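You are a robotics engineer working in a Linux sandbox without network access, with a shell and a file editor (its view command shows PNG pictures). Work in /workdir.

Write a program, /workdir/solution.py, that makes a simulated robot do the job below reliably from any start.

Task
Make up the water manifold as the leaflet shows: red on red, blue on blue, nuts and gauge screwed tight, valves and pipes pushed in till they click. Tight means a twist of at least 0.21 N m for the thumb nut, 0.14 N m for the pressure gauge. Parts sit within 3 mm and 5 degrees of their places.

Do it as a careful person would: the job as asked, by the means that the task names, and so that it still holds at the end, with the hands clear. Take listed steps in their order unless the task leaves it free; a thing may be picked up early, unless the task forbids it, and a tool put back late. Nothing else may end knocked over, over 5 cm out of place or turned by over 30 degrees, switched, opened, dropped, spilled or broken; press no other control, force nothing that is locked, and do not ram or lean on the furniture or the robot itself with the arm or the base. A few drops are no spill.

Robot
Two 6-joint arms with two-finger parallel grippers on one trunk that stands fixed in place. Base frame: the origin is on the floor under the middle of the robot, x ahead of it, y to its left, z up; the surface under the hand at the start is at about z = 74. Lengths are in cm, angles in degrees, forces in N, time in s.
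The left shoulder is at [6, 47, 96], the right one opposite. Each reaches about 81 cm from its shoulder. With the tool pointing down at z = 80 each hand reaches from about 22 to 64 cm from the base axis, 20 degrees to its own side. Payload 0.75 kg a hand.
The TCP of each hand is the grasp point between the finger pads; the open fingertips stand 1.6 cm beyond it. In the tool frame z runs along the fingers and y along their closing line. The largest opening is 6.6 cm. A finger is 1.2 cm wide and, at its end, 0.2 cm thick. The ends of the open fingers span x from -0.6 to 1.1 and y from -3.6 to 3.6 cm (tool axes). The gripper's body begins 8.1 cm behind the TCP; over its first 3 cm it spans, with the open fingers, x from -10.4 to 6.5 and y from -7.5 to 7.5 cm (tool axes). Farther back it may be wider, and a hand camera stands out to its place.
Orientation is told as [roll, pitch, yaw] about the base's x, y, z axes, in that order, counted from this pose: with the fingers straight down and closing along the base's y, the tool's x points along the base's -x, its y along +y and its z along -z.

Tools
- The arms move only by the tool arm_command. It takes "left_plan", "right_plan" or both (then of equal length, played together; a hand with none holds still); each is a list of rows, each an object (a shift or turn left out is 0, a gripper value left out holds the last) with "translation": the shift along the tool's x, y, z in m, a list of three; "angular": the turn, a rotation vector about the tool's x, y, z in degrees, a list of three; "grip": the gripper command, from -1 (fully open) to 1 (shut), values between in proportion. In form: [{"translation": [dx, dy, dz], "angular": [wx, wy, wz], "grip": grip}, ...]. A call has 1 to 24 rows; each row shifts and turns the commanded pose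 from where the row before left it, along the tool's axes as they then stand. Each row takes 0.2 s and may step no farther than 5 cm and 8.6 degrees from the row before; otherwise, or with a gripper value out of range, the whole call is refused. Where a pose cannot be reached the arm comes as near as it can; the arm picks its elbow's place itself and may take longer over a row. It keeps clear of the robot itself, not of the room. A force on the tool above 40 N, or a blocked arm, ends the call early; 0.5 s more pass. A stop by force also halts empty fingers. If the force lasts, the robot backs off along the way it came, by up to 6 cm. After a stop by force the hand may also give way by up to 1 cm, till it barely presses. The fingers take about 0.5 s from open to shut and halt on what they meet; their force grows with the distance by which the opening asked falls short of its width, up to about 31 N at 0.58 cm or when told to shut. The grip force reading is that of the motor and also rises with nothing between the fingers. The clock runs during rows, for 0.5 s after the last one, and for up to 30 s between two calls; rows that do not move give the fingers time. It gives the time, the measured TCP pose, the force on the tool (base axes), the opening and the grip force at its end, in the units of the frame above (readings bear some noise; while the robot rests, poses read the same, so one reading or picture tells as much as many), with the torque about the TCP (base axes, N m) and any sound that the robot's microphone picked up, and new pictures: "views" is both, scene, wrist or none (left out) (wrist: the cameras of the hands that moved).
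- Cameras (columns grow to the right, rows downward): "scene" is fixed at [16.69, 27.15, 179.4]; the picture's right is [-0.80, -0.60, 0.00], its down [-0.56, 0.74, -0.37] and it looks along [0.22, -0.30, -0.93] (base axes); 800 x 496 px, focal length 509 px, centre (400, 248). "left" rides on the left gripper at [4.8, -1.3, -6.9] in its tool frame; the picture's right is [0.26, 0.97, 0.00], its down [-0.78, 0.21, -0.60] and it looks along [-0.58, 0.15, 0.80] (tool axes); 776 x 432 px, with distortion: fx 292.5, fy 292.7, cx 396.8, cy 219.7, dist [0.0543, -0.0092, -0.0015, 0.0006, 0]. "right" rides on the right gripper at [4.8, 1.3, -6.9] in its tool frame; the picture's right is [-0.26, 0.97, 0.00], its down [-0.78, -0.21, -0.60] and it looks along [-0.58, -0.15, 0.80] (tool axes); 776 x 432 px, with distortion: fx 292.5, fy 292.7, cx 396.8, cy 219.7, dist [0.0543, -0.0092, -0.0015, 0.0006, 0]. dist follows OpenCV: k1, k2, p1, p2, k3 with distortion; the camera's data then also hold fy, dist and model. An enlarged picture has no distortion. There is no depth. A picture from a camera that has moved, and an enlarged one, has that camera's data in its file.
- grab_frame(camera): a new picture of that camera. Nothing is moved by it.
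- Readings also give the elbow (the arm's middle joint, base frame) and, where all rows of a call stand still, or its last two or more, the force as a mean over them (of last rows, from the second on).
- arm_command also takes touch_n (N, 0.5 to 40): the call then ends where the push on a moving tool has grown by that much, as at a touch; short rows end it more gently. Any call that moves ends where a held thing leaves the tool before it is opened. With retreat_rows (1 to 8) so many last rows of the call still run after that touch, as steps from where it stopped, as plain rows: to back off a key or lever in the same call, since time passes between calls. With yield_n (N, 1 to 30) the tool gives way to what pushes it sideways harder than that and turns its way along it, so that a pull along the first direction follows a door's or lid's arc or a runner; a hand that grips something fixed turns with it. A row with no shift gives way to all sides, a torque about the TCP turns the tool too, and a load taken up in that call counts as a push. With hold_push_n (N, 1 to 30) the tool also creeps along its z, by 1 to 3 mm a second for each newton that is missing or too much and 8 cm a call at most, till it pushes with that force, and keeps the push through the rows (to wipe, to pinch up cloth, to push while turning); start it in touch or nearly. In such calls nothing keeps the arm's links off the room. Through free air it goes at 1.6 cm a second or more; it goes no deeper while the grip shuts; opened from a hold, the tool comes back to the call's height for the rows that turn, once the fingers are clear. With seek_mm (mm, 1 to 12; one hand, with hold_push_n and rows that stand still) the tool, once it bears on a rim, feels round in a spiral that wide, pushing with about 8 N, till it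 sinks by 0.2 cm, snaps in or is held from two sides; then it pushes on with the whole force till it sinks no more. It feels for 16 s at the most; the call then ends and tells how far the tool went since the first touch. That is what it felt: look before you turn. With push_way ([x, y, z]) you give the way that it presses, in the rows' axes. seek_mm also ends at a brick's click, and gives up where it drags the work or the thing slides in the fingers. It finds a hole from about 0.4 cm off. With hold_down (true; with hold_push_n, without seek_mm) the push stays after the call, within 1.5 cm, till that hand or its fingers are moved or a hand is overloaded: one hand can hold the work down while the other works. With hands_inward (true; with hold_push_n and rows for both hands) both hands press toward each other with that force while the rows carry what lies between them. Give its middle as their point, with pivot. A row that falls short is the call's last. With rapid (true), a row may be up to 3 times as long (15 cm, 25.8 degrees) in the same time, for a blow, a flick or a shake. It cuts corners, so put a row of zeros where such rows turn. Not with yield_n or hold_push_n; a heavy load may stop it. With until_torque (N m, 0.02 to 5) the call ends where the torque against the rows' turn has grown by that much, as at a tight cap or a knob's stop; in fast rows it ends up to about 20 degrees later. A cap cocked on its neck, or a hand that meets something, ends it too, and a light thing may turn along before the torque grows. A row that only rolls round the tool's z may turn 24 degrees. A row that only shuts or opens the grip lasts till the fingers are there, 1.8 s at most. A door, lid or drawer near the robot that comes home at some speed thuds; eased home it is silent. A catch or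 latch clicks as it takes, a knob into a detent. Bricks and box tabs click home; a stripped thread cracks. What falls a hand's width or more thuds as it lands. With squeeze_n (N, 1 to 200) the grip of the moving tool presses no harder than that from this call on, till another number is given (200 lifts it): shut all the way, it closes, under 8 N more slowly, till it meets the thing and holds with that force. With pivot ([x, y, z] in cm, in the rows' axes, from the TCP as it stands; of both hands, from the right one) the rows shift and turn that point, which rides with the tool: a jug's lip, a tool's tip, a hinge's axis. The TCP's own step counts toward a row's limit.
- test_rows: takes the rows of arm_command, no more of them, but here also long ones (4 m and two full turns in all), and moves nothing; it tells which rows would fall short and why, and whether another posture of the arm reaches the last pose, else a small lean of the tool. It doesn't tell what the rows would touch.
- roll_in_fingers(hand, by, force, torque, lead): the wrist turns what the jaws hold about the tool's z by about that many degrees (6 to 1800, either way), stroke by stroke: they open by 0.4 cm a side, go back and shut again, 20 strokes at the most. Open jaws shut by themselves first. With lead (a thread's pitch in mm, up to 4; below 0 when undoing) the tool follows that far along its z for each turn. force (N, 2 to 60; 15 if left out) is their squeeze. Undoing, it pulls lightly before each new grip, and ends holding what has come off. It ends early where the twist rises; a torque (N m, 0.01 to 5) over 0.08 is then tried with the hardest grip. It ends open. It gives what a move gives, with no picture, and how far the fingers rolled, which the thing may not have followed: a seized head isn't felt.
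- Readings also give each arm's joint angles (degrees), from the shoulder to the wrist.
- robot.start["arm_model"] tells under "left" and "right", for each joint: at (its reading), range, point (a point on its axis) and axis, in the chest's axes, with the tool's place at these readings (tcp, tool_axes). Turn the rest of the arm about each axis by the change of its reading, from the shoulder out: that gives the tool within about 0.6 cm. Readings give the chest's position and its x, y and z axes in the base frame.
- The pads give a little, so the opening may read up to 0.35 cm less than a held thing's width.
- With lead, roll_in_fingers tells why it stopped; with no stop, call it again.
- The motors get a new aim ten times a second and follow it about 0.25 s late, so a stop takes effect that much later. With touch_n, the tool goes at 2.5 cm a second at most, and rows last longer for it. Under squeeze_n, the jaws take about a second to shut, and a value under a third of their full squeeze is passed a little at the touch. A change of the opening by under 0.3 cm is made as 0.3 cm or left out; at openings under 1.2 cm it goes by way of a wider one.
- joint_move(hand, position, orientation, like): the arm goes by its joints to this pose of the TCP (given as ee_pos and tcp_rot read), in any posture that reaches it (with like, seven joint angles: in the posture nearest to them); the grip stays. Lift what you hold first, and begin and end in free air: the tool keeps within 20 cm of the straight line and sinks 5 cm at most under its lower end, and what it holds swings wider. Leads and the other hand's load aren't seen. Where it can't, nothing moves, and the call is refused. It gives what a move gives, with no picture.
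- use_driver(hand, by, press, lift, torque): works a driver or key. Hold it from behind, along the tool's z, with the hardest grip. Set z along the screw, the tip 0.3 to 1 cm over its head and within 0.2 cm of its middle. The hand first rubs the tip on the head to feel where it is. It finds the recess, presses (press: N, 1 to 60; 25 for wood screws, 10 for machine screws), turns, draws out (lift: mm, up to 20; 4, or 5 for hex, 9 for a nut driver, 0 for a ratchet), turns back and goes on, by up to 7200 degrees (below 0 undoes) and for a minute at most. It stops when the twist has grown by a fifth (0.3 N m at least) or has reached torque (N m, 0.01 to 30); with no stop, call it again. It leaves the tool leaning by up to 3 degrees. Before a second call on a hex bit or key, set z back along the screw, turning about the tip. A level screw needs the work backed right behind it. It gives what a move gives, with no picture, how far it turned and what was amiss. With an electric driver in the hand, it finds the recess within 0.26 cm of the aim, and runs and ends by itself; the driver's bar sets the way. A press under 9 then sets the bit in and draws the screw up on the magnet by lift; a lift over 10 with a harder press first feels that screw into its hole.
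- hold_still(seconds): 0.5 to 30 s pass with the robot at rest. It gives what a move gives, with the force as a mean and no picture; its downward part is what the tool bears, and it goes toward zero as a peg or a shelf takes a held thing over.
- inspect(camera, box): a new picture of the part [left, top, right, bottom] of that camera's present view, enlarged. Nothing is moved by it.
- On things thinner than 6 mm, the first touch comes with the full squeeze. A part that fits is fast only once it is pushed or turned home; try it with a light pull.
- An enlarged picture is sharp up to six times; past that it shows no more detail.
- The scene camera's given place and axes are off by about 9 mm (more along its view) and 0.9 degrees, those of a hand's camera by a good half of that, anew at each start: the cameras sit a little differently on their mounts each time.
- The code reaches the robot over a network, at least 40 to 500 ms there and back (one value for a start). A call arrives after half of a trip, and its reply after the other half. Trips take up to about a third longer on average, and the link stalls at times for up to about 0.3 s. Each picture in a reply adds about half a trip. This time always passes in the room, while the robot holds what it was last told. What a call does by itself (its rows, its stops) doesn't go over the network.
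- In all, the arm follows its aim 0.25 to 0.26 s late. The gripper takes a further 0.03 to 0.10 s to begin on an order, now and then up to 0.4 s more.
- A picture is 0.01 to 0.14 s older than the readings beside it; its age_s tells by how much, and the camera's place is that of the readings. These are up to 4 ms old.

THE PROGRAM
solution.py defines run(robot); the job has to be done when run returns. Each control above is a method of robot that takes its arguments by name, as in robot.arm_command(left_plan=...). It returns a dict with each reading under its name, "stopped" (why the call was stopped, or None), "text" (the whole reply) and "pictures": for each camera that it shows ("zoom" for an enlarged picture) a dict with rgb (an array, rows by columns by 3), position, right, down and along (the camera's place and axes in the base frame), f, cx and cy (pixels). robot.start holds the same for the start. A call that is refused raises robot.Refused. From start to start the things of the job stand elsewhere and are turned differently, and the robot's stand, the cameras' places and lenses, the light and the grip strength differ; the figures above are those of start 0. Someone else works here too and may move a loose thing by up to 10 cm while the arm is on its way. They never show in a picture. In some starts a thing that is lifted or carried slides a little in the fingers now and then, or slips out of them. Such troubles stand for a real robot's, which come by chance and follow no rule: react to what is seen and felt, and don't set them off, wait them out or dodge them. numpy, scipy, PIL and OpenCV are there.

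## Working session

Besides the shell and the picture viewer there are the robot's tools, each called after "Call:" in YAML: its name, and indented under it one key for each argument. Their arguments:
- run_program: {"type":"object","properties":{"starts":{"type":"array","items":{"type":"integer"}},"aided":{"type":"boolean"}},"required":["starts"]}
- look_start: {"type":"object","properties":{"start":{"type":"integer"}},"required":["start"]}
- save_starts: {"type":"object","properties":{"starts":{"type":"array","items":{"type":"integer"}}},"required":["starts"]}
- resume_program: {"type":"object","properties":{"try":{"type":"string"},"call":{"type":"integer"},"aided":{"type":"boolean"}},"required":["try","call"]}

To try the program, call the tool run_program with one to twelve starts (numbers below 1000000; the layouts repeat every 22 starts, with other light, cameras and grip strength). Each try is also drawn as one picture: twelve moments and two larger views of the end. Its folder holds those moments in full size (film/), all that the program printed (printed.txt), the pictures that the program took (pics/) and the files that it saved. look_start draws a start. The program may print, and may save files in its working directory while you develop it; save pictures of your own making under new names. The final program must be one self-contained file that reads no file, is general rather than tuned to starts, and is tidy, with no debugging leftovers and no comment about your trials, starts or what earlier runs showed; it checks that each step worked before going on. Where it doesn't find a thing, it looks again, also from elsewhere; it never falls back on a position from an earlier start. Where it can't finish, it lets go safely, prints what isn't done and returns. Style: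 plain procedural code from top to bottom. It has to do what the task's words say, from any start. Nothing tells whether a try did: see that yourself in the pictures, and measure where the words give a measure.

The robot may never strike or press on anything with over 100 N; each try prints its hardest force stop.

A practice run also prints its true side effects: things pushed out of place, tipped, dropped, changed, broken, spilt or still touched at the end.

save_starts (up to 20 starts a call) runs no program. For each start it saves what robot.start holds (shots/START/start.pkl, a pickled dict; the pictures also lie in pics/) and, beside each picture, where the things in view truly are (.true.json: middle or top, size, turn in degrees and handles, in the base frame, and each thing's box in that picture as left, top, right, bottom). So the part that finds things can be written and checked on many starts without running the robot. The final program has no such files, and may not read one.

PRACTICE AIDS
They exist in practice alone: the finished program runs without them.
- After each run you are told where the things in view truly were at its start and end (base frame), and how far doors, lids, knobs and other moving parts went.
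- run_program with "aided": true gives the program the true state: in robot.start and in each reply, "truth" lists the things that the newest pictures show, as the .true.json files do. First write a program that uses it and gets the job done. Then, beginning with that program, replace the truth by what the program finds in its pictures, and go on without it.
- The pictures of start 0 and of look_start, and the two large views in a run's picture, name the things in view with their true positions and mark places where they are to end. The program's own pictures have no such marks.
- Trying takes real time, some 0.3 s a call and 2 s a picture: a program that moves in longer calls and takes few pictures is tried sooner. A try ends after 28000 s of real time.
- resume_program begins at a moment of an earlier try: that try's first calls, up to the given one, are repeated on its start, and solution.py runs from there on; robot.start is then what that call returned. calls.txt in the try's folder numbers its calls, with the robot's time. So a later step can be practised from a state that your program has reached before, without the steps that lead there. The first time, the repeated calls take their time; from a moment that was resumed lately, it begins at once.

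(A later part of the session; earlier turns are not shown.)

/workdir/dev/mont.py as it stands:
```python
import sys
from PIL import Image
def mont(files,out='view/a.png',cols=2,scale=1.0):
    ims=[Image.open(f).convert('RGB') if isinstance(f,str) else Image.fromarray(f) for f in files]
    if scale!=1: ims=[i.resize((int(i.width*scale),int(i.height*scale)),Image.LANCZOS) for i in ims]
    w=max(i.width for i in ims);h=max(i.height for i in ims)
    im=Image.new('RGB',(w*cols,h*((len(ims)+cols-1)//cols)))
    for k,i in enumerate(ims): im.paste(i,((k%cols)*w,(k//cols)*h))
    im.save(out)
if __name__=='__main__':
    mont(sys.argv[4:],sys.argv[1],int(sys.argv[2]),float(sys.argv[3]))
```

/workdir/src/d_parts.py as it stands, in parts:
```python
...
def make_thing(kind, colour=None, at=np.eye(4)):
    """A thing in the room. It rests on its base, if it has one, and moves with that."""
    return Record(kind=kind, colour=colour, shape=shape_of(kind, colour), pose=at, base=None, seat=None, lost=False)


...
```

```bash
cd /workdir && cat src/d_parts.py src/e_fit.py
```

```text
# ---------------------------------------------------------------- the kit and the hand

TABLE, TRAY_HEIGHT, BOARD_HEIGHT = 74.0, 2.4, 2.0
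STUD_X, ROW_Y, STUD_TOP, BLOCK_HEIGHT = 12.8, 5.5, 8.7, 4.1
PORT_X, GAUGE_X, PORT_TOP, GAUGE_PORT_TOP, VALVE_TOP, SOCKET_DEPTH = (-2.9, 2.9, 8.7), -8.7, 6.0, 5.2, 7.6, 2.0
SIDE = {RED: -1, BLUE: 1}
NAMES = {RED: 'red ', BLUE: 'blue ', None: ''}


def socket(bottom, top, at=(0, 0, 0)):
    return lathe([(1.2, bottom, BRASS), (1.2, top - 0.55, SILVER), (1.27, top - 0.55, SILVER), (1.27, top - 0.12, SILVER),
                  (1.2, top - 0.12, BRASS), (1.2, top, BRASS), (0.95, top, BRASS), (0.8, top - 0.15, BORE),
                  (0.8, top - SOCKET_DEPTH, BORE), (0, top - SOCKET_DEPTH, BORE)], at)


def dark_hole(radius, x, y, top):
    return lathe([(radius, top + 0.01, HOLE), (0, top + 0.01, HOLE)], (x, y, 0))


def board_solids(_):
    top = BOARD_HEIGHT
    solids = [box((-16.5, 16.5), (-10, 10), (0, top), WOOD)]
    solids += [box((-10, 10), (side * 3.125, side * 7.875), (top, top + 0.02), colour) for colour, side in SIDE.items()]
    for x in (-STUD_X, STUD_X):
        solids += [lathe([(0.4, top, ANY), (0.4, STUD_TOP - 1.5, STEEL), (0.4, STUD_TOP - 0.12, STEEL), (0.28, STUD_TOP, STEEL),
                          (0, STUD_TOP, STEEL)], (x, 0, 0)), prism(polygon(6, 0.68), top, top + 0.6, ANY, (x, 0, 0))]
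        for y in (-ROW_Y, ROW_Y):
            for side in (-1, 1):
                solids += [box((x - 1.52, x + 1.52), (y + side * 1.67, y + side * 2.0), (top, top + 0.94), BLACK),
                           box((x + side * 1.18, x + side * 1.52), (y - 2.0, y + 2.0), (top, top + 0.94), BLACK)]
    return solids


def header_solids(colour):
    axis = (0, 0, 2.6)
    solids = [lathe([(1.2, -11.75, COPPER), (1.2, 11.75, COPPER)], axis, ALONG_X),
              lathe([(1.1, 13.85, colour), (1.1, 16.1, colour), (0, 16.1, colour)], axis, ALONG_X),
              prism(polygon(6, 1.19), -14.7, -13.85, BRASS, axis, ALONG_X)]
    for x in (-STUD_X, STUD_X):
        solids += [box((x - 1.06, x + 1.06), (-1.55, 1.55), (0, BLOCK_HEIGHT), colour),
                   lathe([(0.3, BLOCK_HEIGHT, colour), (0.3, 4.7, colour), (0, 4.7, colour)], (x, 0, 0))]
    solids += [socket(3.2, PORT_TOP, (x, 0, 0)) for x in PORT_X]
    if colour == RED:
        return solids + [prism(polygon(8, 1.05), 3.4, 5.1, BRASS, (GAUGE_X, 0, 0))]
    top = GAUGE_PORT_TOP
    return solids + [lathe([(1.05, 3.2, BRASS), (1.05, top, BRASS), (0.75, top, BRASS), (0.6, top - 0.15, BORE),
                            (0.6, top - 1.2, BORE), (0, top - 1.2, BORE)], (GAUGE_X, 0, 0))]


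def valve_solids(colour):
    return [lathe([(0, 0, COPPER), (0.75, 0, COPPER), (0.75, 2.0, COPPER)]), prism(polygon(6, 1.2), 2.0, 3.2, BRASS),
            lathe([(1.2, 3.2, BRASS), (1.2, 3.64, colour), (1.2, 4.55, BRASS)]), socket(4.55, VALVE_TOP),
            box((-0.6, 0.6), (-2.42, -1.95), (2.68, 5.9), colour),
            lathe([(0.3, -1.95, BRASS), (0.3, -1.1, BRASS)], (0, 0, 3.9), ALONG_Y)]


def pipe_solids(colour):
    return [lathe([(0, 0, colour), (0.75, 0, colour), (0.75, 8.86, WHITE), (0.92, 8.86, WHITE), (0.92, 10, WHITE), (0, 10, WHITE)])]


def nut_solids(_):
    return [lathe([(0, 0, BRASS), (0.85, 0, BRASS), (0.85, 0.65, BRASS)]), prism(polygon(8, 1.5), 0.65, 1.7, BLACK),
            dark_hole(0.4, 0, 0, 1.7)]


def bar_solids(_):
    holes = ((0.35, -ROW_Y), (0.43, 0), (0.35, ROW_Y))
    return [box((-1.2, 1.2), (-6.8, 6.8), (0, 1.2), STEEL)] + [dark_hole(r, 0, y, top) for r, y in holes for top in (-0.02, 1.2)]


def gauge_solids(_):
    return [lathe([(0, 0, BRASS), (0.5, 0, BRASS), (0.5, 1.2, BRASS)]), prism(polygon(6, 0.8), 1.2, 2.4, BRASS),
            lathe([(0, 2.4, BLACK), (2.3, 2.4, BLACK), (2.3, 4.4, BLACK), (2.05, 4.4, WHITE), (0, 4.4, WHITE)])]


def tray_slots(colour):
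    """Where a tray holds its parts, seen from its header's place: kind, pose, and whether it is a hole."""
    side, top = SIDE[colour], TRAY_HEIGHT
    slots = [('header', flat_pose(0, 0, top), False), ('bar', flat_pose(7.7, side * 11.5, top), False),
             ('nut', flat_pose(14, side * 9, top), False)]
    for x in (-12, -5.5, 1):
        slots += [('valve', flat_pose(x, side * 17, 0.4, -90), True), ('pipe', flat_pose(x, side * 10, 0.3), True)]
    return slots + [('gauge', flat_pose(14, side * 17, top - 1.2), True)] * (colour == BLUE)


def tray_solids(colour):
    holes = [dark_hole(0.65 if kind == 'gauge' else 0.85, *slot[:2, 3], TRAY_HEIGHT)
             for kind, slot, hole in tray_slots(colour) if hole]
    return [box((-16.2, 16.8), (SIDE[colour] * -2.7, SIDE[colour] * 20.2), (0, TRAY_HEIGHT), WOOD)] + holes


def leaflet_solids(_):
    return [prism(rectangle((0, 19), (-21, 21)), 0, 28, PAPER, top_outline=rectangle((9.4, 9.6), (-21, 21)))]


def table_solids(_):
    return [box((20, 110), (-85, 85), (-3, 0), WOOD)]


# A finger's cross-sections from its tip back: z, its least and greatest x, and its inner and outer face.
FINGER = np.array([(1.6, -0.16, 0.82, 0, 0.15), (-3.2, -1.89, 1.82, 0.46, 2.1), (-3.8, -2.1, 2.2, 0.52, 2.2),
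                   (-4.6, -2.4, 3.0, 0.6, 2.6), (-5.9, -2.7, 3.0, 0.7, 2.6), (-8.1, -2.3, 2.5, 0.7, 2.6)])
PAD = np.array([0.2, 0, 0.7])


def finger_solids(side, tip_material=HAND):
    outlines = [rectangle(row[1:3], side * row[3:]) for row in FINGER]
    return [prism(outlines[i], FINGER[i, 0], FINGER[i + 1, 0], HAND if i else tip_material, top_outline=outlines[i + 1])
            for i in range(len(FINGER) - 1)]


SOLIDS = {'board': board_solids, 'header': header_solids, 'valve': valve_solids, 'pipe': pipe_solids, 'nut': nut_solids,
          'bar': bar_solids, 'gauge': gauge_solids, 'tray': tray_solids, 'leaflet': leaflet_solids, 'table': table_solids,
          'finger': finger_solids, 'fingertip': lambda side: finger_solids(side, BLACK)}


@cache
def shape_of(kind, colour):
    return make_shape(SOLIDS[kind](colour))


def make_thing(kind, colour=None, at=np.eye(4)):
    """A thing in the room. It rests on its base, if it has one, and moves with that."""
    return Record(kind=kind, colour=colour, shape=shape_of(kind, colour), pose=at, base=None, seat=None, lost=False)


def name_of(thing):
    return NAMES[thing.colour] + thing.kind


def centre_of(thing):
    return apply(thing.pose, (thing.shape.low + thing.shape.high) / 2)


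def root_of(thing):
    return thing if thing.base is None else root_of(thing.base)


def without(things, left_out):
    return [thing for thing in things if not any(thing is other for other in left_out)]


# ---------------------------------------------------------------- fitting models to pictures

# For each material: its usual colour, and how much its lightness and its two hues vary (on a log scale).
LOOKS = {WOOD: ((185, 145, 100), (0.25, 0.04, 0.05)), RED: ((180, 45, 45), (0.3, 0.2, 0.1)),
         BLUE: ((45, 80, 165), (0.3, 0.12, 0.12)), BRASS: ((165, 115, 35), (0.5, 0.1, 0.2)),
         COPPER: ((180, 90, 45), (0.4, 0.12, 0.12)), WHITE: ((230, 225, 215), (0.2, 0.04, 0.04)),
         BLACK: ((45, 44, 44), (0.25, 0.05, 0.05)), STEEL: ((160, 155, 150), (0.4, 0.05, 0.05)),
         HOLE: ((45, 32, 20), (0.3, 0.1, 0.1)), BORE: ((65, 38, 10), (0.35, 0.15, 0.2)),
         HAND: ((50, 50, 50), (0.3, 0.05, 0.05)), SILVER: ((200, 190, 175), (0.35, 0.06, 0.08)),
         PAPER: ((190, 180, 165), (0.3, 0.04, 0.05)), ANY: ((185, 145, 100), (0.5, 0.2, 0.2))}


def colour_features(rgb):
    """Lightness and two hues on a log scale, so that an edge looks alike in any light."""
    mix = np.array([[1 / 3, 1 / 3, 1 / 3], [1, -1, 0], [0, 1, -1]], np.float32)
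    return np.log(np.asarray(rgb, np.float32) + 25) @ mix.T


COLOUR = colour_features([LOOKS[m][0] for m in sorted(LOOKS)])
SPREAD = np.array([LOOKS[m][1] for m in sorted(LOOKS)])


def make_view(picture):
    """A pinhole view of a picture that the robot sent."""
    rgb, f, cx, cy = picture['rgb'], picture['f'], picture['cx'], picture['cy']
    valid = np.ones(rgb.shape[:2], np.uint8)
    if picture.get('dist') is not None:
        real = np.array([[f, 0, cx - 0.5], [0, picture.get('fy', f), cy - 0.5], [0, 0, 1]])
        ideal = np.array([[f, 0, cx - 0.5], [0, f, cy - 0.5], [0, 0, 1]])
        maps = cv2.initUndistortRectifyMap(real, np.array(picture['dist']), None, ideal, rgb.shape[1::-1], cv2.CV_32FC1)
        rgb = cv2.remap(rgb, *maps, cv2.INTER_LINEAR, borderMode=cv2.BORDER_REPLICATE)
        valid = cv2.remap(valid, *maps, cv2.INTER_NEAREST)
    axes = Rotation.from_matrix(np.c_[picture['right'], picture['down'], picture['along']]).as_matrix()
    return Record(rgb=rgb, features=colour_features(rgb), f=f, centre=np.array([cx - 0.5, cy - 0.5]),
                  pose=pose(picture['position'], axes), valid=valid)


def project(view, points):
    local = apply(inverse(view.pose), points)
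    return view.centre + view.f * local[..., :2] / np.maximum(local[..., 2:], 1e-3)


def pixel_rays(view, pixels):
    return unit(np.c_[(pixels - view.centre) / view.f, np.ones(len(pixels))]) @ view.pose[:3, :3].T


def in_view(view, pixels, margin=3):
    size = np.array(view.valid.shape[::-1])
    inside = ((pixels >= margin) & (pixels < size - margin)).all(-1)
    cell = np.clip(pixels, 0, size - 1).astype(int)
    return inside & (view.valid[cell[..., 1], cell[..., 0]] > 0)


def look_up(image, pixels):
    grid = np.ascontiguousarray(pixels, np.float32)
    return cv2.remap(image, grid, None, cv2.INTER_LINEAR, borderMode=cv2.BORDER_REPLICATE)


def visible_edges(view, group, others, most=1500, spacing=2.5):
    """Where the group's models say that one material meets another in the view, and how that edge should look."""
    eye, things = view.pose[:3, 3], list(group) + list(others)
    outlines = [outline_points(thing, eye) for thing in group]
    points, tangents = (np.concatenate(rows) for rows in zip(*outlines))
    owner = np.repeat(np.arange(len(group)), [len(rows[0]) for rows in outlines])
    pixels = project(view, points)
    along = project(view, points + 0.12 * tangents) - pixels
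    length = np.linalg.norm(along, axis=1) + 1e-9
    normals = np.c_[along[:, 1], -along[:, 0]] / length[:, None]
    share = np.minimum(length / spacing, 1) * in_view(view, pixels) * ((points - eye) @ view.pose[:3, 2] > 2)
    share *= min(1, 4 * most / max(share.sum(), 1))
    keep = np.flatnonzero(np.diff(np.floor(np.cumsum(share)), prepend=0) > 0)

    def beside(offset):
        both = np.r_[pixels[keep] + offset * normals[keep], pixels[keep] - offset * normals[keep]]
        return [values.reshape(2, -1) for values in cast(things, eye, pixel_rays(view, both))]

    distance, sides, hit = beside(0.25)
    away = np.linalg.norm(points[keep] - eye, axis=1)
    good = (sides[0] != sides[1]) & (sides != HAND).all(0) & (hit == owner[keep]).any(0)
    good &= np.abs(distance.min(0) - away) < 0.15 + np.sqrt(away / view.f)
    keep, sides = keep[good], sides[:, good]
    good = (beside(1.8)[1] == sides).all(0)
    keep, sides = keep[good], sides[:, good]
    step = COLOUR[sides[0]] - COLOUR[sides[1]]
    weights = step / (SPREAD[sides[0]] ** 2 + SPREAD[sides[1]] ** 2 + np.array([0.1, 0.05, 0.05]) ** 2)
    contrast = (weights * step).sum(1)
    good = contrast > 1.5
    keep, weights = keep[good], weights[good] / contrast[good, None]
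    return Record(points=points[keep], pixels=pixels[keep], normals=normals[keep], weights=weights.astype(np.float32),
                  owner=owner[keep], index=keep, sides=sides[:, good])


def pixel_motion(view, points, frame):
    """How far each point moves in the picture for a unit of each shift and turn about the frame."""
    local = apply(inverse(view.pose), points)
    by_point = np.zeros((len(points), 2, 3))
    by_point[:, 0, 0] = by_point[:, 1, 1] = 1
    by_point[:, :, 2] = -local[:, :2] / local[:, 2:]
    by_point = by_point * (view.f / local[:, 2, None, None]) @ view.pose[:3, :3].T
    turns = [np.radians(np.cross(axis, points - frame[:3, 3])) for axis in frame[:3, :3].T]
    return np.concatenate([by_point @ frame[:3, :3], by_point @ np.stack(turns, 2)], 2)


def gradient_images(view, pixels, margin, blur):
    """The smoothed colour gradients around the pixels, scaled so that a full step reads 1, and their corner."""
    low = np.maximum(pixels.min(0) - margin, 0).astype(int)
    high = (pixels.max(0) + margin + 2).astype(int)
    smooth = cv2.GaussianBlur(view.features[low[1]:high[1], low[0]:high[0]], (0, 0), blur)
    scale = 2.5 * np.hypot(blur, 0.9) / 2
    return [cv2.Sobel(smooth, cv2.CV_32F, *order, ksize=1, scale=scale) for order in ((1, 0), (0, 1))], low


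def edge_strength(gradients, corner, pixels, normals, weights):
    """How much the picture looks like the expected edge at pixels (edges by trials by 2)."""
    across = sum(look_up(image, pixels - corner) * normals[:, axis, None, None].astype(np.float32)
                 for axis, image in enumerate(gradients))
    return np.einsum('ntc,nc->nt', across, weights)


def search(view, edges, members, free):
    """The amount of a freedom that lays its things' edges best on the picture, by narrowing random trials."""
    chosen = np.flatnonzero(members[edges.owner])
    size = free.spread.shape[1]
    if len(chosen) < 12:
        return np.zeros(size)
    chosen = chosen[np.linspace(0, len(chosen) - 1, min(260, len(chosen))).astype(int)]
    pixels, normals, weights = edges.pixels[chosen], edges.normals[chosen], edges.weights[chosen]
    motion = pixel_motion(view, edges.points[chosen], free.frame) @ free.spread
    random = np.random.default_rng(0)
    reach = np.sqrt(np.median((motion ** 2).sum((1, 2))))
    trials, blur = random.normal(size=(400 * size, size)), reach / 3.5
    trials[0] = 0
    while True:
        blur = max(blur, 1.0)
        gradients, corner = gradient_images(view, pixels, 3 * reach + 8, blur)
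        moved = pixels[:, None] + np.einsum('nij,tj->nti', motion, trials, optimize=True)
        strength = edge_strength(gradients, corner, moved, normals, weights)
        score = np.clip(strength, -0.15, 0.6).mean(0) - 0.004 * (trials ** 2).sum(1)
        best = trials[np.argsort(-score)[:25]]
        if blur <= 1.0:
            return best[0]
        blur /= 1.45
        sharpness = np.einsum('nij,nik->jk', motion, motion) / len(motion) / (0.7 * blur) ** 2 + 5 * np.eye(size)
        trials = np.r_[best, np.repeat(best, 24, 0) + random.multivariate_normal(np.zeros(size), np.linalg.inv(sharpness), 600)]


def edge_offsets(view, edges, reach):
    """For each edge point, the offsets along its normal at which the picture has such an edge, and their strengths."""
    offsets = np.arange(-reach - 0.5, reach + 0.6, 0.5)
    gradients, corner = gradient_images(view, edges.pixels, reach + 6, 0.8)
    line = edges.pixels[:, None] + offsets[None, :, None] * edges.normals[:, None]
    strength = edge_strength(gradients, corner, line, edges.normals, edges.weights)
    before, middle, after = strength[:, :-2], strength[:, 1:-1], strength[:, 2:]
    peak = (middle >= before) & (middle > after) & (middle > 0.2)
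    fine = 0.25 * (before - after) / np.minimum(before - 2 * middle + after, -1e-6)
    return offsets[1:-1] + np.where(peak, fine, 0), np.where(peak, np.minimum(middle, 0.8), 0)


def freedom(things, frame, spread):
    """Things that may move as one body; spread holds the likely shifts and turns about the frame."""
    spread = np.diag(spread) if np.ndim(spread) == 1 else spread
    return Record(things=things, frame=frame, spread=spread[:, spread.any(0)])


def fit(view, things, freedoms, others=(), wide=()):
    """Moves the things within their freedoms, the first outermost, till their edges fit the view.

    The freedoms listed in wide are searched first. The result tells each freedom's move and what stays uncertain
    of the first, and for each thing its pose, the number of its edge points in view and the share that was found.
    """
    members = np.array([[any(thing is member for member in free.things) for thing in things] for free in freedoms])
    ends = np.cumsum([free.spread.shape[1] for free in freedoms])
    parts = [slice(end - free.spread.shape[1], end) for end, free in zip(ends, freedoms)]
    amount, normal = np.zeros(ends[-1]), np.eye(ends[-1])
    counts, found = np.zeros(len(things)), np.zeros(len(things))

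    def placed():
        moves = [about(free.frame, free.spread @ amount[part]) for free, part in zip(freedoms, parts)]
        poses = np.array([thing.pose for thing in things])
        for move, inside in zip(moves[::-1], members[::-1]):
            poses[inside] = move @ poses[inside]
        return moves, poses

    def edges_now():
        return visible_edges(view, [Record(shape=thing.shape, pose=at) for thing, at in zip(things, placed()[1])], others)

    for index in wide:
        amount[parts[index]] = search(view, edges_now(), members[index], freedoms[index])
    for widths in ((3.0, 2.0, 1.5, 1.0), (1.5, 1.0, 0.8, 0.8)):
        edges = edges_now()
        if len(edges.points) < 12:
            break
        offsets, strengths = edge_offsets(view, edges, 2.5 * widths[0])
        slope = np.zeros((len(offsets), len(amount)))
        for free, part, inside, move in zip(freedoms, parts, members[:, edges.owner], placed()[0]):
            frame = pose(apply(move, free.frame[:3, 3]), free.frame[:3, :3])
            motion = pixel_motion(view, edges.points[inside], frame) @ free.spread
            slope[inside, part] = np.einsum('ni,nij->nj', edges.normals[inside], motion)
        change = np.zeros(len(amount))
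        for width in np.repeat(widths, 2):
            match = strengths * np.exp(-0.5 * ((offsets - (slope @ change)[:, None]) / width) ** 2)
            match /= (match.sum(1, keepdims=True) + 0.08) * (2 * width) ** 2
            normal = slope.T @ (slope * match.sum(1)[:, None]) + np.eye(len(amount))
            change = np.linalg.solve(normal, slope.T @ (match * offsets).sum(1) - amount)
        amount += change
        hit = ((np.abs(offsets - (slope @ change)[:, None]) < 1.3) & (strengths > 0)).any(1)
        counts, found = np.bincount(edges.owner, minlength=len(things)), np.bincount(edges.owner, hit, len(things))
    moves, poses = placed()
    spread = freedoms[0].spread
    return Record(moves=moves, poses=poses, counts=counts, shares=found / np.maximum(counts, 1), count=counts.sum(),
                  share=found.sum() / max(counts.sum(), 1), strain=np.linalg.norm(amount[parts[0]]),
                  covariance=spread @ np.linalg.inv(normal)[parts[0], parts[0]] @ spread.T)
```

```bash
cd /workdir && cat src/h_hands.py dev/aid.py dev/lib2.py
```

```text
# ---------------------------------------------------------------- where the hands truly are

OFFSETS, SAG, MOUNT, FRAME, LOCAL = slice(0, 6), slice(6, 8), slice(8, 14), slice(14, 20), slice(20, 26)
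ERROR_SPREAD = np.array([1.0, 1.0, 1.2, 2.8, 1.5, 2.8, 0.3, 0.5, 0.3, 0.3, 0.5, 0.35, 0.35, 0.35,
                         1.2, 1.2, 0.5, 0.2, 0.2, 0.6, 0.07, 0.07, 0.07, 0.15, 0.15, 0.15])
PLAY = np.array([0.15, 1.08, 0.42, 0.12, 0.15, 0.1])
TABLE_FRAME = pose((45, 0, TABLE))
OPEN = 6.6


class Setback(Exception):
    """A step did not work out."""


def read_pose(reply, name):
    return pose(reply[name + '_ee_pos'], Rotation.from_euler('xyz', reply[name + '_tcp_rot'], True).as_matrix() @ TOOL_DOWN)


def make_arm(start, name):
    """An arm: its readings, its commanded pose, its joints' friction and the errors of its readings."""
    shoulder, read = np.add(start['chest position'], start['arm_model'][name]['point'][1]), read_pose(start, name)
    return Record(name=name, side=np.sign(shoulder[1]), shoulder=shoulder, read=read, command=read,
                  joints=backward(shoulder, read)[0], width=start[name + '_gripper_width'],
                  mount=inverse(read) @ make_view(start['pictures'][name]).pose,
                  bias=np.zeros(6), play=PLAY.copy(), way=np.zeros(6),
                  errors=np.zeros(len(ERROR_SPREAD)), covariance=np.diag(ERROR_SPREAD ** 2), held=None, hold=None)


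def joint_errors(joints, errors):
    """How far the joints stand from their readings: a fixed offset, and a sag that grows with the reach."""
    upper, forearm = np.sin(np.radians([joints[1] + UPPER_BEND, joints[1] + joints[2]]))
    return errors[OFFSETS] + np.r_[0, errors[SAG] * (1.5 * upper + forearm - 1.8, forearm - 1), 0, 0, 0]


def tool_pose(arm, errors=None):
    errors = arm.errors if errors is None else errors
    tool = forward(arm.shoulder, arm.joints + joint_errors(arm.joints, errors))[0]
    return about(TABLE_FRAME, errors[FRAME]) @ tool @ twist_pose(errors[LOCAL])


def camera_pose(arm, errors):
    return tool_pose(arm, errors) @ arm.mount @ twist_pose(errors[MOUNT])


def true_joints(arm, tools):
    """The true joint angles that bring the tool to these poses, and the reach that is left."""
    return backward(arm.shoulder, inverse(about(TABLE_FRAME, arm.errors[FRAME])) @ tools @ inverse(twist_pose(arm.errors[LOCAL])))


def joints_to_read(arm, tool):
    joints = true_joints(arm, tool)[0]
    return joints - joint_errors(joints, arm.errors)


def take_readings(job, reply):
    for arm in job.arms:
        arm.read, arm.width = read_pose(reply, arm.name), reply[arm.name + '_gripper_width']
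        before, arm.joints = arm.joints, backward(arm.shoulder, arm.read)[0]
        fading = np.ones(len(arm.errors))
        fading[LOCAL] = np.exp(-np.linalg.norm(arm.joints - before) / 30)
        arm.errors = arm.errors * fading
        arm.covariance = arm.covariance * np.outer(fading, fading) + np.diag((1 - fading ** 2) * ERROR_SPREAD ** 2)
        if arm.held:
            arm.held.pose = tool_pose(arm) @ arm.hold


def learn_errors(arm, view, camera, frame, things, freedoms, others, wide):
    """Fits the things to a hand camera's view and corrects the arm's errors by it (a Kalman filter).

    camera gives that camera's pose among the things for any errors.
    """
    view.pose = camera(arm.errors)
    nudged = [camera(arm.errors + 0.01 * nudge) @ inverse(view.pose) for nudge in np.eye(len(arm.errors))]
    slope = np.array([pose_twist(inverse(frame) @ move @ frame) / 0.01 for move in nudged]).T
    expected = slope @ arm.covariance @ slope.T
    unsure = bool((np.sqrt(np.diag(expected)) > np.repeat([0.2, 0.4], 3)).any())
    result = fit(view, things, [freedom(things, frame, np.linalg.cholesky(expected))] + freedoms, others, [0] * unsure + wide)
    result.good = result.count > 60 and result.share > 0.5
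    if result.good:
        gain = arm.covariance @ slope.T @ np.linalg.inv(expected)
        left = 0.9 * result.covariance + 0.1 * np.linalg.inv(np.linalg.inv(expected) + np.diag([1e2] * 3 + [25.0] * 3))
        arm.errors = arm.errors + gain @ pose_twist(inverse(frame) @ inverse(result.moves[0]) @ frame)
        arm.covariance = arm.covariance + gain @ (left - expected) @ gain.T
        view.pose = inverse(result.moves[0]) @ view.pose
    return result


def fingers_of(arm, tool, kind='finger'):
    return [make_thing(kind, side, tool @ pose(Y * side * arm.width / 2)) for side in (-1, 1)]


def hand_view(job, arm):
    return make_view(send(job, arm, [arm.command], views='wrist')['pictures'][arm.name])


def calibrate_camera(job, arm):
    """Finds how the hand camera sits on its mount from the fingertips in its picture."""
    tips = fingers_of(arm, np.eye(4), 'fingertip')
    return learn_errors(arm, hand_view(job, arm), lambda errors: arm.mount @ twist_pose(errors[MOUNT]), np.eye(4),
                        tips, [], [], []).good


def standing(job):
    return [thing for thing in without(job.things, [arm.held for arm in job.arms]) if not thing.lost]


def group_of(job, thing):
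    """The thing and all that rests on it."""
    return [thing] + [member for other in standing(job) if other.base is thing for member in group_of(job, other)]


def move_group(job, thing, move):
    for member in group_of(job, thing):
        member.pose = move @ member.pose


def look(job, arm, focus=None, spread=(0.25, 0.25, 0, 0, 0, 0.8)):
    """Takes a picture with the hand camera and corrects the hand's pose by it, and the place of the thing in focus.

    Gives the view, and the share of that thing's edges that were found in it.
    """
    view, things, tool = hand_view(job, arm), standing(job), tool_pose(arm)
    arm.covariance[LOCAL, LOCAL] += np.diag(ERROR_SPREAD[LOCAL] ** 2) / 3
    freedoms = [freedom(group_of(job, thing), pose(centre_of(thing)), (0.1, 0.1, 0, 0, 0, 0.2))
                for thing in things if thing.base is None and thing is not focus and thing.kind not in ('table', 'leaflet')]
    if focus:
        freedoms.append(freedom(group_of(job, focus), pose(centre_of(focus)), spread))
    result = learn_errors(arm, view, lambda errors: camera_pose(arm, errors), tool, things, freedoms,
                          fingers_of(arm, tool) + [arm.held] * bool(arm.held), [len(freedoms)] * bool(focus))
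    if arm.held:
        arm.held.pose = tool_pose(arm) @ arm.hold
    if not (focus and result.good):
        return view, result.share * result.good
    index = [thing is focus for thing in things].index(True)
    share = result.shares[index] * (result.counts[index] >= 15)
    if share > 0.5:
        move_group(job, focus, inverse(result.moves[0]) @ result.poses[index] @ inverse(focus.pose))
    return view, share


def see_held(job, arm, view, spread=(0.15, 0.04, 0.15, 1.0, 3.0, 3.0)):
    """Finds how the part sits between the fingers; gives the share of its edges that were found."""
    tool, part = tool_pose(arm), arm.held
    view.pose = camera_pose(arm, arm.errors)
    result = fit(view, [part], [freedom([part], tool @ pose(PAD), spread)], standing(job) + fingers_of(arm, tool), [0])
    share = result.share * (result.count >= 15)
    if share > 0.5:
        part.pose, arm.hold = result.poses[0], inverse(tool) @ result.poses[0]
    return share


# ---------------------------------------------------------------- moving the hands

def send(job, arm, commands, grip=None, **options):
    """Plays commanded poses as rows, till their end or a stop."""
    rows, poses = [], []
    for command in commands:
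        twist = base_twist(arm.command, command)
        count = int(max(np.linalg.norm(twist[:3]) / 4.9, np.linalg.norm(twist[3:]) / 8.4)) + 1
        for _ in range(count):
            before, arm.command = arm.command, twisted(arm.command, twist / count)
            step = pose_twist(inverse(before) @ arm.command)
            rows.append({'translation': (step[:3] / 100).tolist(), 'angular': step[3:].tolist()})
            poses.append(arm.command)
    if grip is not None:
        rows[0]['grip'] = grip
    for first in range(0, len(rows), 24):
        reply = job.robot.arm_command(**{arm.name + '_plan': rows[first:first + 24]}, **options)
        take_readings(job, reply)
        reply['short'] = bool(reply['stopped']) or any('out of reach' in key for key in reply)
        if reply['short']:
            arm.command, arm.bias, arm.way = arm.read, np.zeros(6), np.zeros(6)
            break
    return reply


def joint_lag(arm):
    return backward(arm.shoulder, arm.command)[0] - arm.joints


def follow(job, arm, path, free=True, **options):
    """Moves through joint readings. Each joint is commanded ahead by as much as its friction holds it back."""
    start, before, lag, way, commands = arm.joints, arm.joints, joint_lag(arm), np.zeros(6), []
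    for joints in path:
        moving = np.abs(joints - before) > 0.03
        way, before = np.where(moving, np.sign(joints - before), way), np.where(moving, joints, before)
        lag = np.where(moving, arm.bias + way * arm.play, lag)
        commands.append(forward(arm.shoulder, np.clip(joints + lag, JOINT_LOW, JOINT_HIGH))[0])
    reply = send(job, arm, commands + commands[-1:], **options)
    if free and not reply['short']:
        stuck = np.abs(arm.joints - start) < 0.3 * np.abs(before - start)
        miss = (joint_lag(arm) - arm.bias - way * arm.play + 0.15 * stuck * way * PLAY) * np.abs(way)
        turned = (way * arm.way < 0) & (np.abs(arm.joints - start).max() < 12)
        play = np.clip(arm.play + turned * way * miss / 2, 0.3 * PLAY, 1.6 * PLAY)
        arm.bias, arm.play = arm.bias + miss - way * (play - arm.play), play
        arm.way = np.where(way != 0, way, arm.way)
    return reply


def eased(count):
    """Fractions of a way that start and end gently."""
    return 0.5 - 0.5 * np.cos(np.pi * np.arange(1, count + 1) / count)


def glide(job, arm, goal, step=1.5, **options):
    """Moves the tool along a straight line."""
    start = tool_pose(arm)
    twist = base_twist(start, goal)
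    count = int(max(np.linalg.norm(twist[:3]) / step, np.linalg.norm(twist[3:]) / (3 * step))) + 1
    return follow(job, arm, [joints_to_read(arm, twisted(start, twist * share)) for share in eased(count)], **options)


def miss_of(tool, goal, point=PAD):
    """How far the tool is from a goal, in cm at a point on it; height and turn count for less."""
    offset = apply(tool, point) - apply(goal, point)
    return np.linalg.norm([*offset[:2], offset[2] / 2, gap(tool, goal)[1] / 15])


def settle(job, arm, goal, tolerance=0.08, point=PAD):
    """Glides to a goal and corrects what the readings show to be missing."""
    for _ in range(5):
        if miss_of(tool_pose(arm), goal, point) < tolerance:
            break
        glide(job, arm, goal)
    return miss_of(tool_pose(arm), goal, point)


def set_opening(job, arm, width, **options):
    return send(job, arm, [arm.command], grip=float(np.clip(1 - 2 * width / OPEN, -1, 1)), **options)



import pickle, time
np.set_printoptions(precision=2, suppress=True, linewidth=200)
LOG = []
class Proxy:
    def __init__(s, robot): s.r = robot; s.start = robot.start; s.Refused = robot.Refused; s.n = 0; s.t = 0
    def __getattr__(s, name):
        def call(**k):
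            r = getattr(s.r, name)(**k); s.n += 1; s.t = r.get('time_s', s.t)
            LOG.append((name, k, {a: b for a, b in r.items() if a != 'pictures'}))
            if r.get('stopped') or r.get('heard'): print(f'   #{s.n} t={s.t} {name} stopped: {r.get("stopped")} heard: {r.get("heard")}')
            return r
        return call
KIND = {'manifold backboard': 'board', 'hot header': 'header', 'cold header': 'header', 'clamp bar': 'bar', 'shutoff valve': 'valve', 'branch pipe': 'pipe', 'thumb nut': 'nut'}
def world_from_truth(truth):
    g = lambda n: [t for t in truth if t['name'] == n][0]
    things = [make_thing('table', None, pose((0, 0, 74)))]
    b = g('manifold backboard'); things.append(make_thing('board', None, flat_pose(*b['centre'][:2], 74, b['yaw'])))
    for n, c in (('hot header', RED), ('cold header', BLUE)):
        h = g(n); tray = make_thing('tray', c, flat_pose(*h['centre'][:2], 74, h['yaw']) @ pose((-.65, 0, 0))); things.append(tray)
        for kind, slot, hole in tray_slots(c):
            t = make_thing(kind, c if kind in ('header', 'valve', 'pipe') else None, tray.pose @ slot); t.base = tray; things.append(t)
    return things
def overlay(view, group, others=(), scale=1):
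    im = cv2.resize(view.rgb, None, fx=scale, fy=scale, interpolation=cv2.INTER_CUBIC) if scale != 1 else view.rgb.copy()
    e = visible_edges(view, group, others, most=4000)
    if len(e.points):
        o, s = edge_offsets(view, e, 2)
        ok = ((np.abs(o) < 1.3) & (s > 0)).any(1)
        for u, k in zip(e.pixels, ok):
            c = ((u + .5) * scale - .5)
            cv2.circle(im, (int(c[0] * 16), int(c[1] * 16)), 10 if scale < 2 else 16, (0, 255, 0) if k else (255, 0, 255), -1, cv2.LINE_AA, 4)
    return im
def zoom_at(job, arm, point, half=40):
    cam = camera_pose(arm, arm.errors); p = job.robot.start['pictures'][arm.name]
    u = cv2.projectPoints(apply(inverse(cam), point)[None].astype(float), np.zeros(3), np.zeros(3), np.array([[p['f'], 0, p['cx']], [0, p['fy'], p['cy']], [0, 0, 1]]), np.array(p['dist']))[0].ravel()
    b = [int(np.clip(u[0] - half * 1.8, 0, 776 - half * 3.6)), int(np.clip(u[1] - half, 0, 432 - half * 2))]
    v = make_view(job.robot.inspect(camera=arm.name, box=b + [b[0] + int(half * 3.6), b[1] + 2 * half])['pictures']['zoom'])
    v.pose = cam @ inverse(arm.read @ arm.mount) @ v.pose
    return v
import sys, pickle, json, glob, time, os
os.chdir('/workdir'); sys.path.insert(0,'/workdir/dev')
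from PIL import Image
for n in sorted(glob.glob('src/*.py'))+['dev/aid.py']: exec(compile(open(n).read(), n, 'exec'), globals())
from mont import mont
def truth_of(s):
    tr=json.load(open(f'shots/{s}/pics/000_scene.true.json'))
    return tr if isinstance(tr,list) else [v for v in tr.values() if isinstance(v,list)][0]
```

```bash
cd /workdir && cat dev/e8.py dev/e9.py dev/mont.py && ls start0/pics shots/0 shots/0/pics runs/009_start0 runs/009_start0/pics | head -80
```

```text
def run(robot):
    robot = Proxy(robot)
    job = Record(robot=robot, arms=[make_arm(robot.start, n) for n in ('left', 'right')], things=world_from_truth(robot.start['truth']))
    L, R = job.arms
    T = lambda k, c=None: [t for t in job.things if t.kind == k and t.colour == c]
    T('gauge')[0].pose = pose((66.8, -35.6, 74)); T('gauge')[0].base = None
    Z_ = []
    def go(arm, p, az, lean=0):
        g = pose(p, tool_rotation(az, lean)); glide(job, arm, g, step=2.8)
        e0 = base_twist(g, tool_pose(arm)); before = tool_pose(arm); t = time.time()
        v, sh = look(job, arm)
        print(arm.name, p, 'miss', e0, 'share %.2f' % sh, 'corr', base_twist(before, tool_pose(arm)), '%.1fs' % (time.time() - t))
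        Z_.append(('full', arm.name, v, tool_pose(arm), arm.width))
    def zoom(arm, name, p, half=40): Z_.append((name, arm.name, zoom_at(job, arm, np.array(p), half), tool_pose(arm), arm.width))
    try:
        for arm in job.arms:
            for w in (6.6, 3.0):
                set_opening(job, arm, w); print('cal', calibrate_camera(job, arm), arm.errors[MOUNT], np.sqrt(np.diag(arm.covariance))[MOUNT])
            set_opening(job, arm, 6.6)
        go(L, (36, 10, 94), -50); go(L, (36, 22, 92), 0); go(L, (34, 20, 92), -90, 30)
        B = T('board')[0].pose
        go(L, (40, 16, 86), -90, 40)
        zoom(L, 'stud', apply(B, (-12.8, 0, 7.8)), 50); zoom(L, 'stud', apply(B, (12.8, 0, 5))); zoom(L, 'pocket', apply(B, (12.8, 5.5, 2.5)))
        zoom(L, 'gauge', (66.8, -35.6, 76)); zoom(L, 'nut', centre_of(T('nut')[1])); zoom(L, 'header', apply(T('header', BLUE)[0].pose, (12.8, 0, 3)))
        go(L, (38, 10, 90), -50); go(L, (42, 34, 90), 0)
        H = T('header', RED)[0].pose
        zoom(L, 'header', apply(H, (12.8, 0, 3)), 50); zoom(L, 'port', apply(H, (2.9, 0, 5.5)), 60); zoom(L, 'bar', apply(T('bar')[0].pose, (0, 3, 1)), 55); zoom(L, 'nut', centre_of(T('nut')[0]))
        go(L, (30, 36, 88), 0, 20)
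        zoom(L, 'cap', apply(H, (-11, 0, 3.5)), 80); zoom(L, 'pipe', apply(T('pipe', RED)[1].pose, (0, 0, 8)), 70)
        go(L, (36, 10, 92), -50)
        rng = np.random.default_rng(0); g = tool_pose(L)
        for i in range(8):
            g = shifted(g, rng.normal(size=3) * .15); out = []
            for k in range(3):
                glide(job, L, g); out.append(base_twist(g, tool_pose(L))[:3])
            b = tool_pose(L); look(job, L); print(*out, 'corr', base_twist(b, tool_pose(L)), L.play)
        glide(job, L, pose((16, 62, 100), tool_rotation(55)), step=2.8)
        go(R, (38, -30, 94), 0); go(R, (36, -10, 92), 50); go(R, (50, -36, 92), 30); go(R, (58, -37, 86), 5, 25)
        zoom(R, 'gauge', (66.8, -35.6, 76), 60); zoom(R, 'nut', centre_of(T('nut')[1]), 50)
        go(R, (34, -42, 90), 0, 15); H = T('header', BLUE)[0].pose
        zoom(R, 'gport', apply(H, (-8.7, 0, 5)), 60); zoom(R, 'valve', apply(T('valve', BLUE)[1].pose, (0, 0, 5)), 60)
        for arm in job.arms: print(arm.errors)
    finally:
        pickle.dump((Z_, [(t.kind, t.colour, t.pose) for t in job.things], LOG), open('z.pkl', 'wb'))
def run(robot):
    robot = Proxy(robot)
    job = Record(robot=robot, arms=[make_arm(robot.start, n) for n in ('left', 'right')], things=[])
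    L, R = job.arms
    try:
        for arm, p, az, lean in ((L, (36, 10, 94), -50, 0), (R, (52, -30, 92), 20, 10)):
            g = pose(p, tool_rotation(az, lean)); glide(job, arm, g, step=2.8); settle(job, arm, g)
            rng = np.random.default_rng(0); E = []
            for i in range(16):
                g = shifted(g, rng.normal(size=3) * .15); out = []
                for k in range(3):
                    glide(job, arm, g); out.append(miss_of(tool_pose(arm), g))
                E.append(out)
            print(np.array(E).T, arm.play, robot.n)
        for k in range(30):
            d = np.array([np.cos(.35), np.sin(.35), 0]) * .04 * (1 if k % 20 < 5 or k % 20 >= 15 else -1)
            if k == 0: send(job, R, [forward(R.shoulder, R.joints + R.bias)[0]])
            send(job, R, [shifted(R.command, d), shifted(R.command, d)])
            send(job, R, [R.command] * 3)
    finally:
        pickle.dump(LOG, open('z.pkl', 'wb'))
import sys
from PIL import Image
def mont(files,out='view/a.png',cols=2,scale=1.0):
    ims=[Image.open(f).convert('RGB') if isinstance(f,str) else Image.fromarray(f) for f in files]
    if scale!=1: ims=[i.resize((int(i.width*scale),int(i.height*scale)),Image.LANCZOS) for i in ims]
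    w=max(i.width for i in ims);h=max(i.height for i in ims)
    im=Image.new('RGB',(w*cols,h*((len(ims)+cols-1)//cols)))
    for k,i in enumerate(ims): im.paste(i,((k%cols)*w,(k//cols)*h))
    im.save(out)
if __name__=='__main__':
    mont(sys.argv[4:],sys.argv[1],int(sys.argv[2]),float(sys.argv[3]))
runs/009_start0:
calls.txt
film
film.png
pics
printed.txt
solution.py
z.pkl

runs/009_start0/pics:
000_left.json
000_left.png
000_right.json
000_right.png
000_scene.json
000_scene.png
002_left.json
002_left.png
004_left.json
004_left.png
008_right.json
008_right.png
010_right.json
010_right.png
014_left.json
014_left.png
017_left.json
017_left.png
020_left.json
020_left.png
022_left.json
022_left.png
023_zoom.json
023_zoom.png
024_zoom.json
024_zoom.png
026_zoom.json
026_zoom.png
027_zoom.json
027_zoom.png
028_zoom.json
028_zoom.png
029_zoom.json
029_zoom.png
031_left.json
031_left.png
034_left.json
034_left.png
035_zoom.json
035_zoom.png
036_zoom.json
036_zoom.png
038_zoom.json
038_zoom.png
039_zoom.json
039_zoom.png
041_left.json
041_left.png
042_zoom.json
042_zoom.png
043_zoom.json
043_zoom.png
046_left.json
046_left.png
050_left.json
050_left.png
055_left.json
055_left.png
060_left.json
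060_left.png
065_left.json
065_left.png
070_left.json
070_left.png
074_left.json
074_left.png
079_left.json
079_left.png
084_left.json
084_left.png
```

View /workdir/start0/pics/000_scene.png

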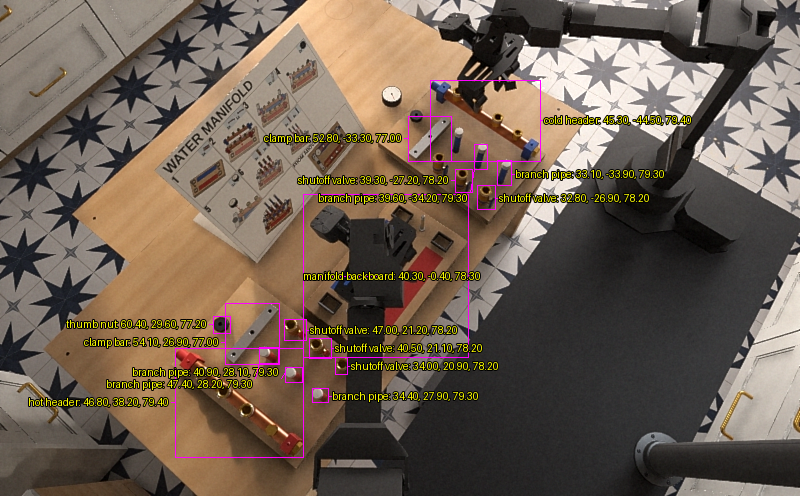

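```bash
cd /workdir && cat > dev/z1.py <<'EOF'
exec(open('/workdir/dev/lib2.py').read())
Z_, TH, LOG_ = pickle.load(open('runs/009_start0/z.pkl','rb'))
things=[make_thing(k,c,p) for k,c,p in TH]
zs=[z for z in Z_ if z[0]!='full']
print([(i,z[0],z[2].rgb.shape, round(z[2].f)) for i,z in enumerate(zs)])
mont([z[2].rgb for z in zs[:8]],'view/a.png',2,0.9)
mont([z[2].rgb for z in zs[8:]],'view/b.png',2,0.9)
EOF
python3 dev/z1.py
```

```text
[(0, 'stud', (436, 776, 3), 1268), (1, 'stud', (436, 776, 3), 1584), (2, 'pocket', (436, 776, 3), 1582), (3, 'gauge', (436, 776, 3), 1598), (4, 'nut', (436, 776, 3), 1587), (5, 'header', (436, 776, 3), 1582), (6, 'header', (436, 776, 3), 1268), (7, 'port', (436, 776, 3), 1062), (8, 'bar', (436, 776, 3), 1162), (9, 'nut', (436, 776, 3), 1598), (10, 'cap', (436, 776, 3), 799), (11, 'pipe', (436, 776, 3), 917), (12, 'gauge', (436, 776, 3), 1060), (13, 'nut', (436, 776, 3), 1278), (14, 'gport', (436, 776, 3), 1063), (15, 'valve', (436, 776, 3), 1080)]
```

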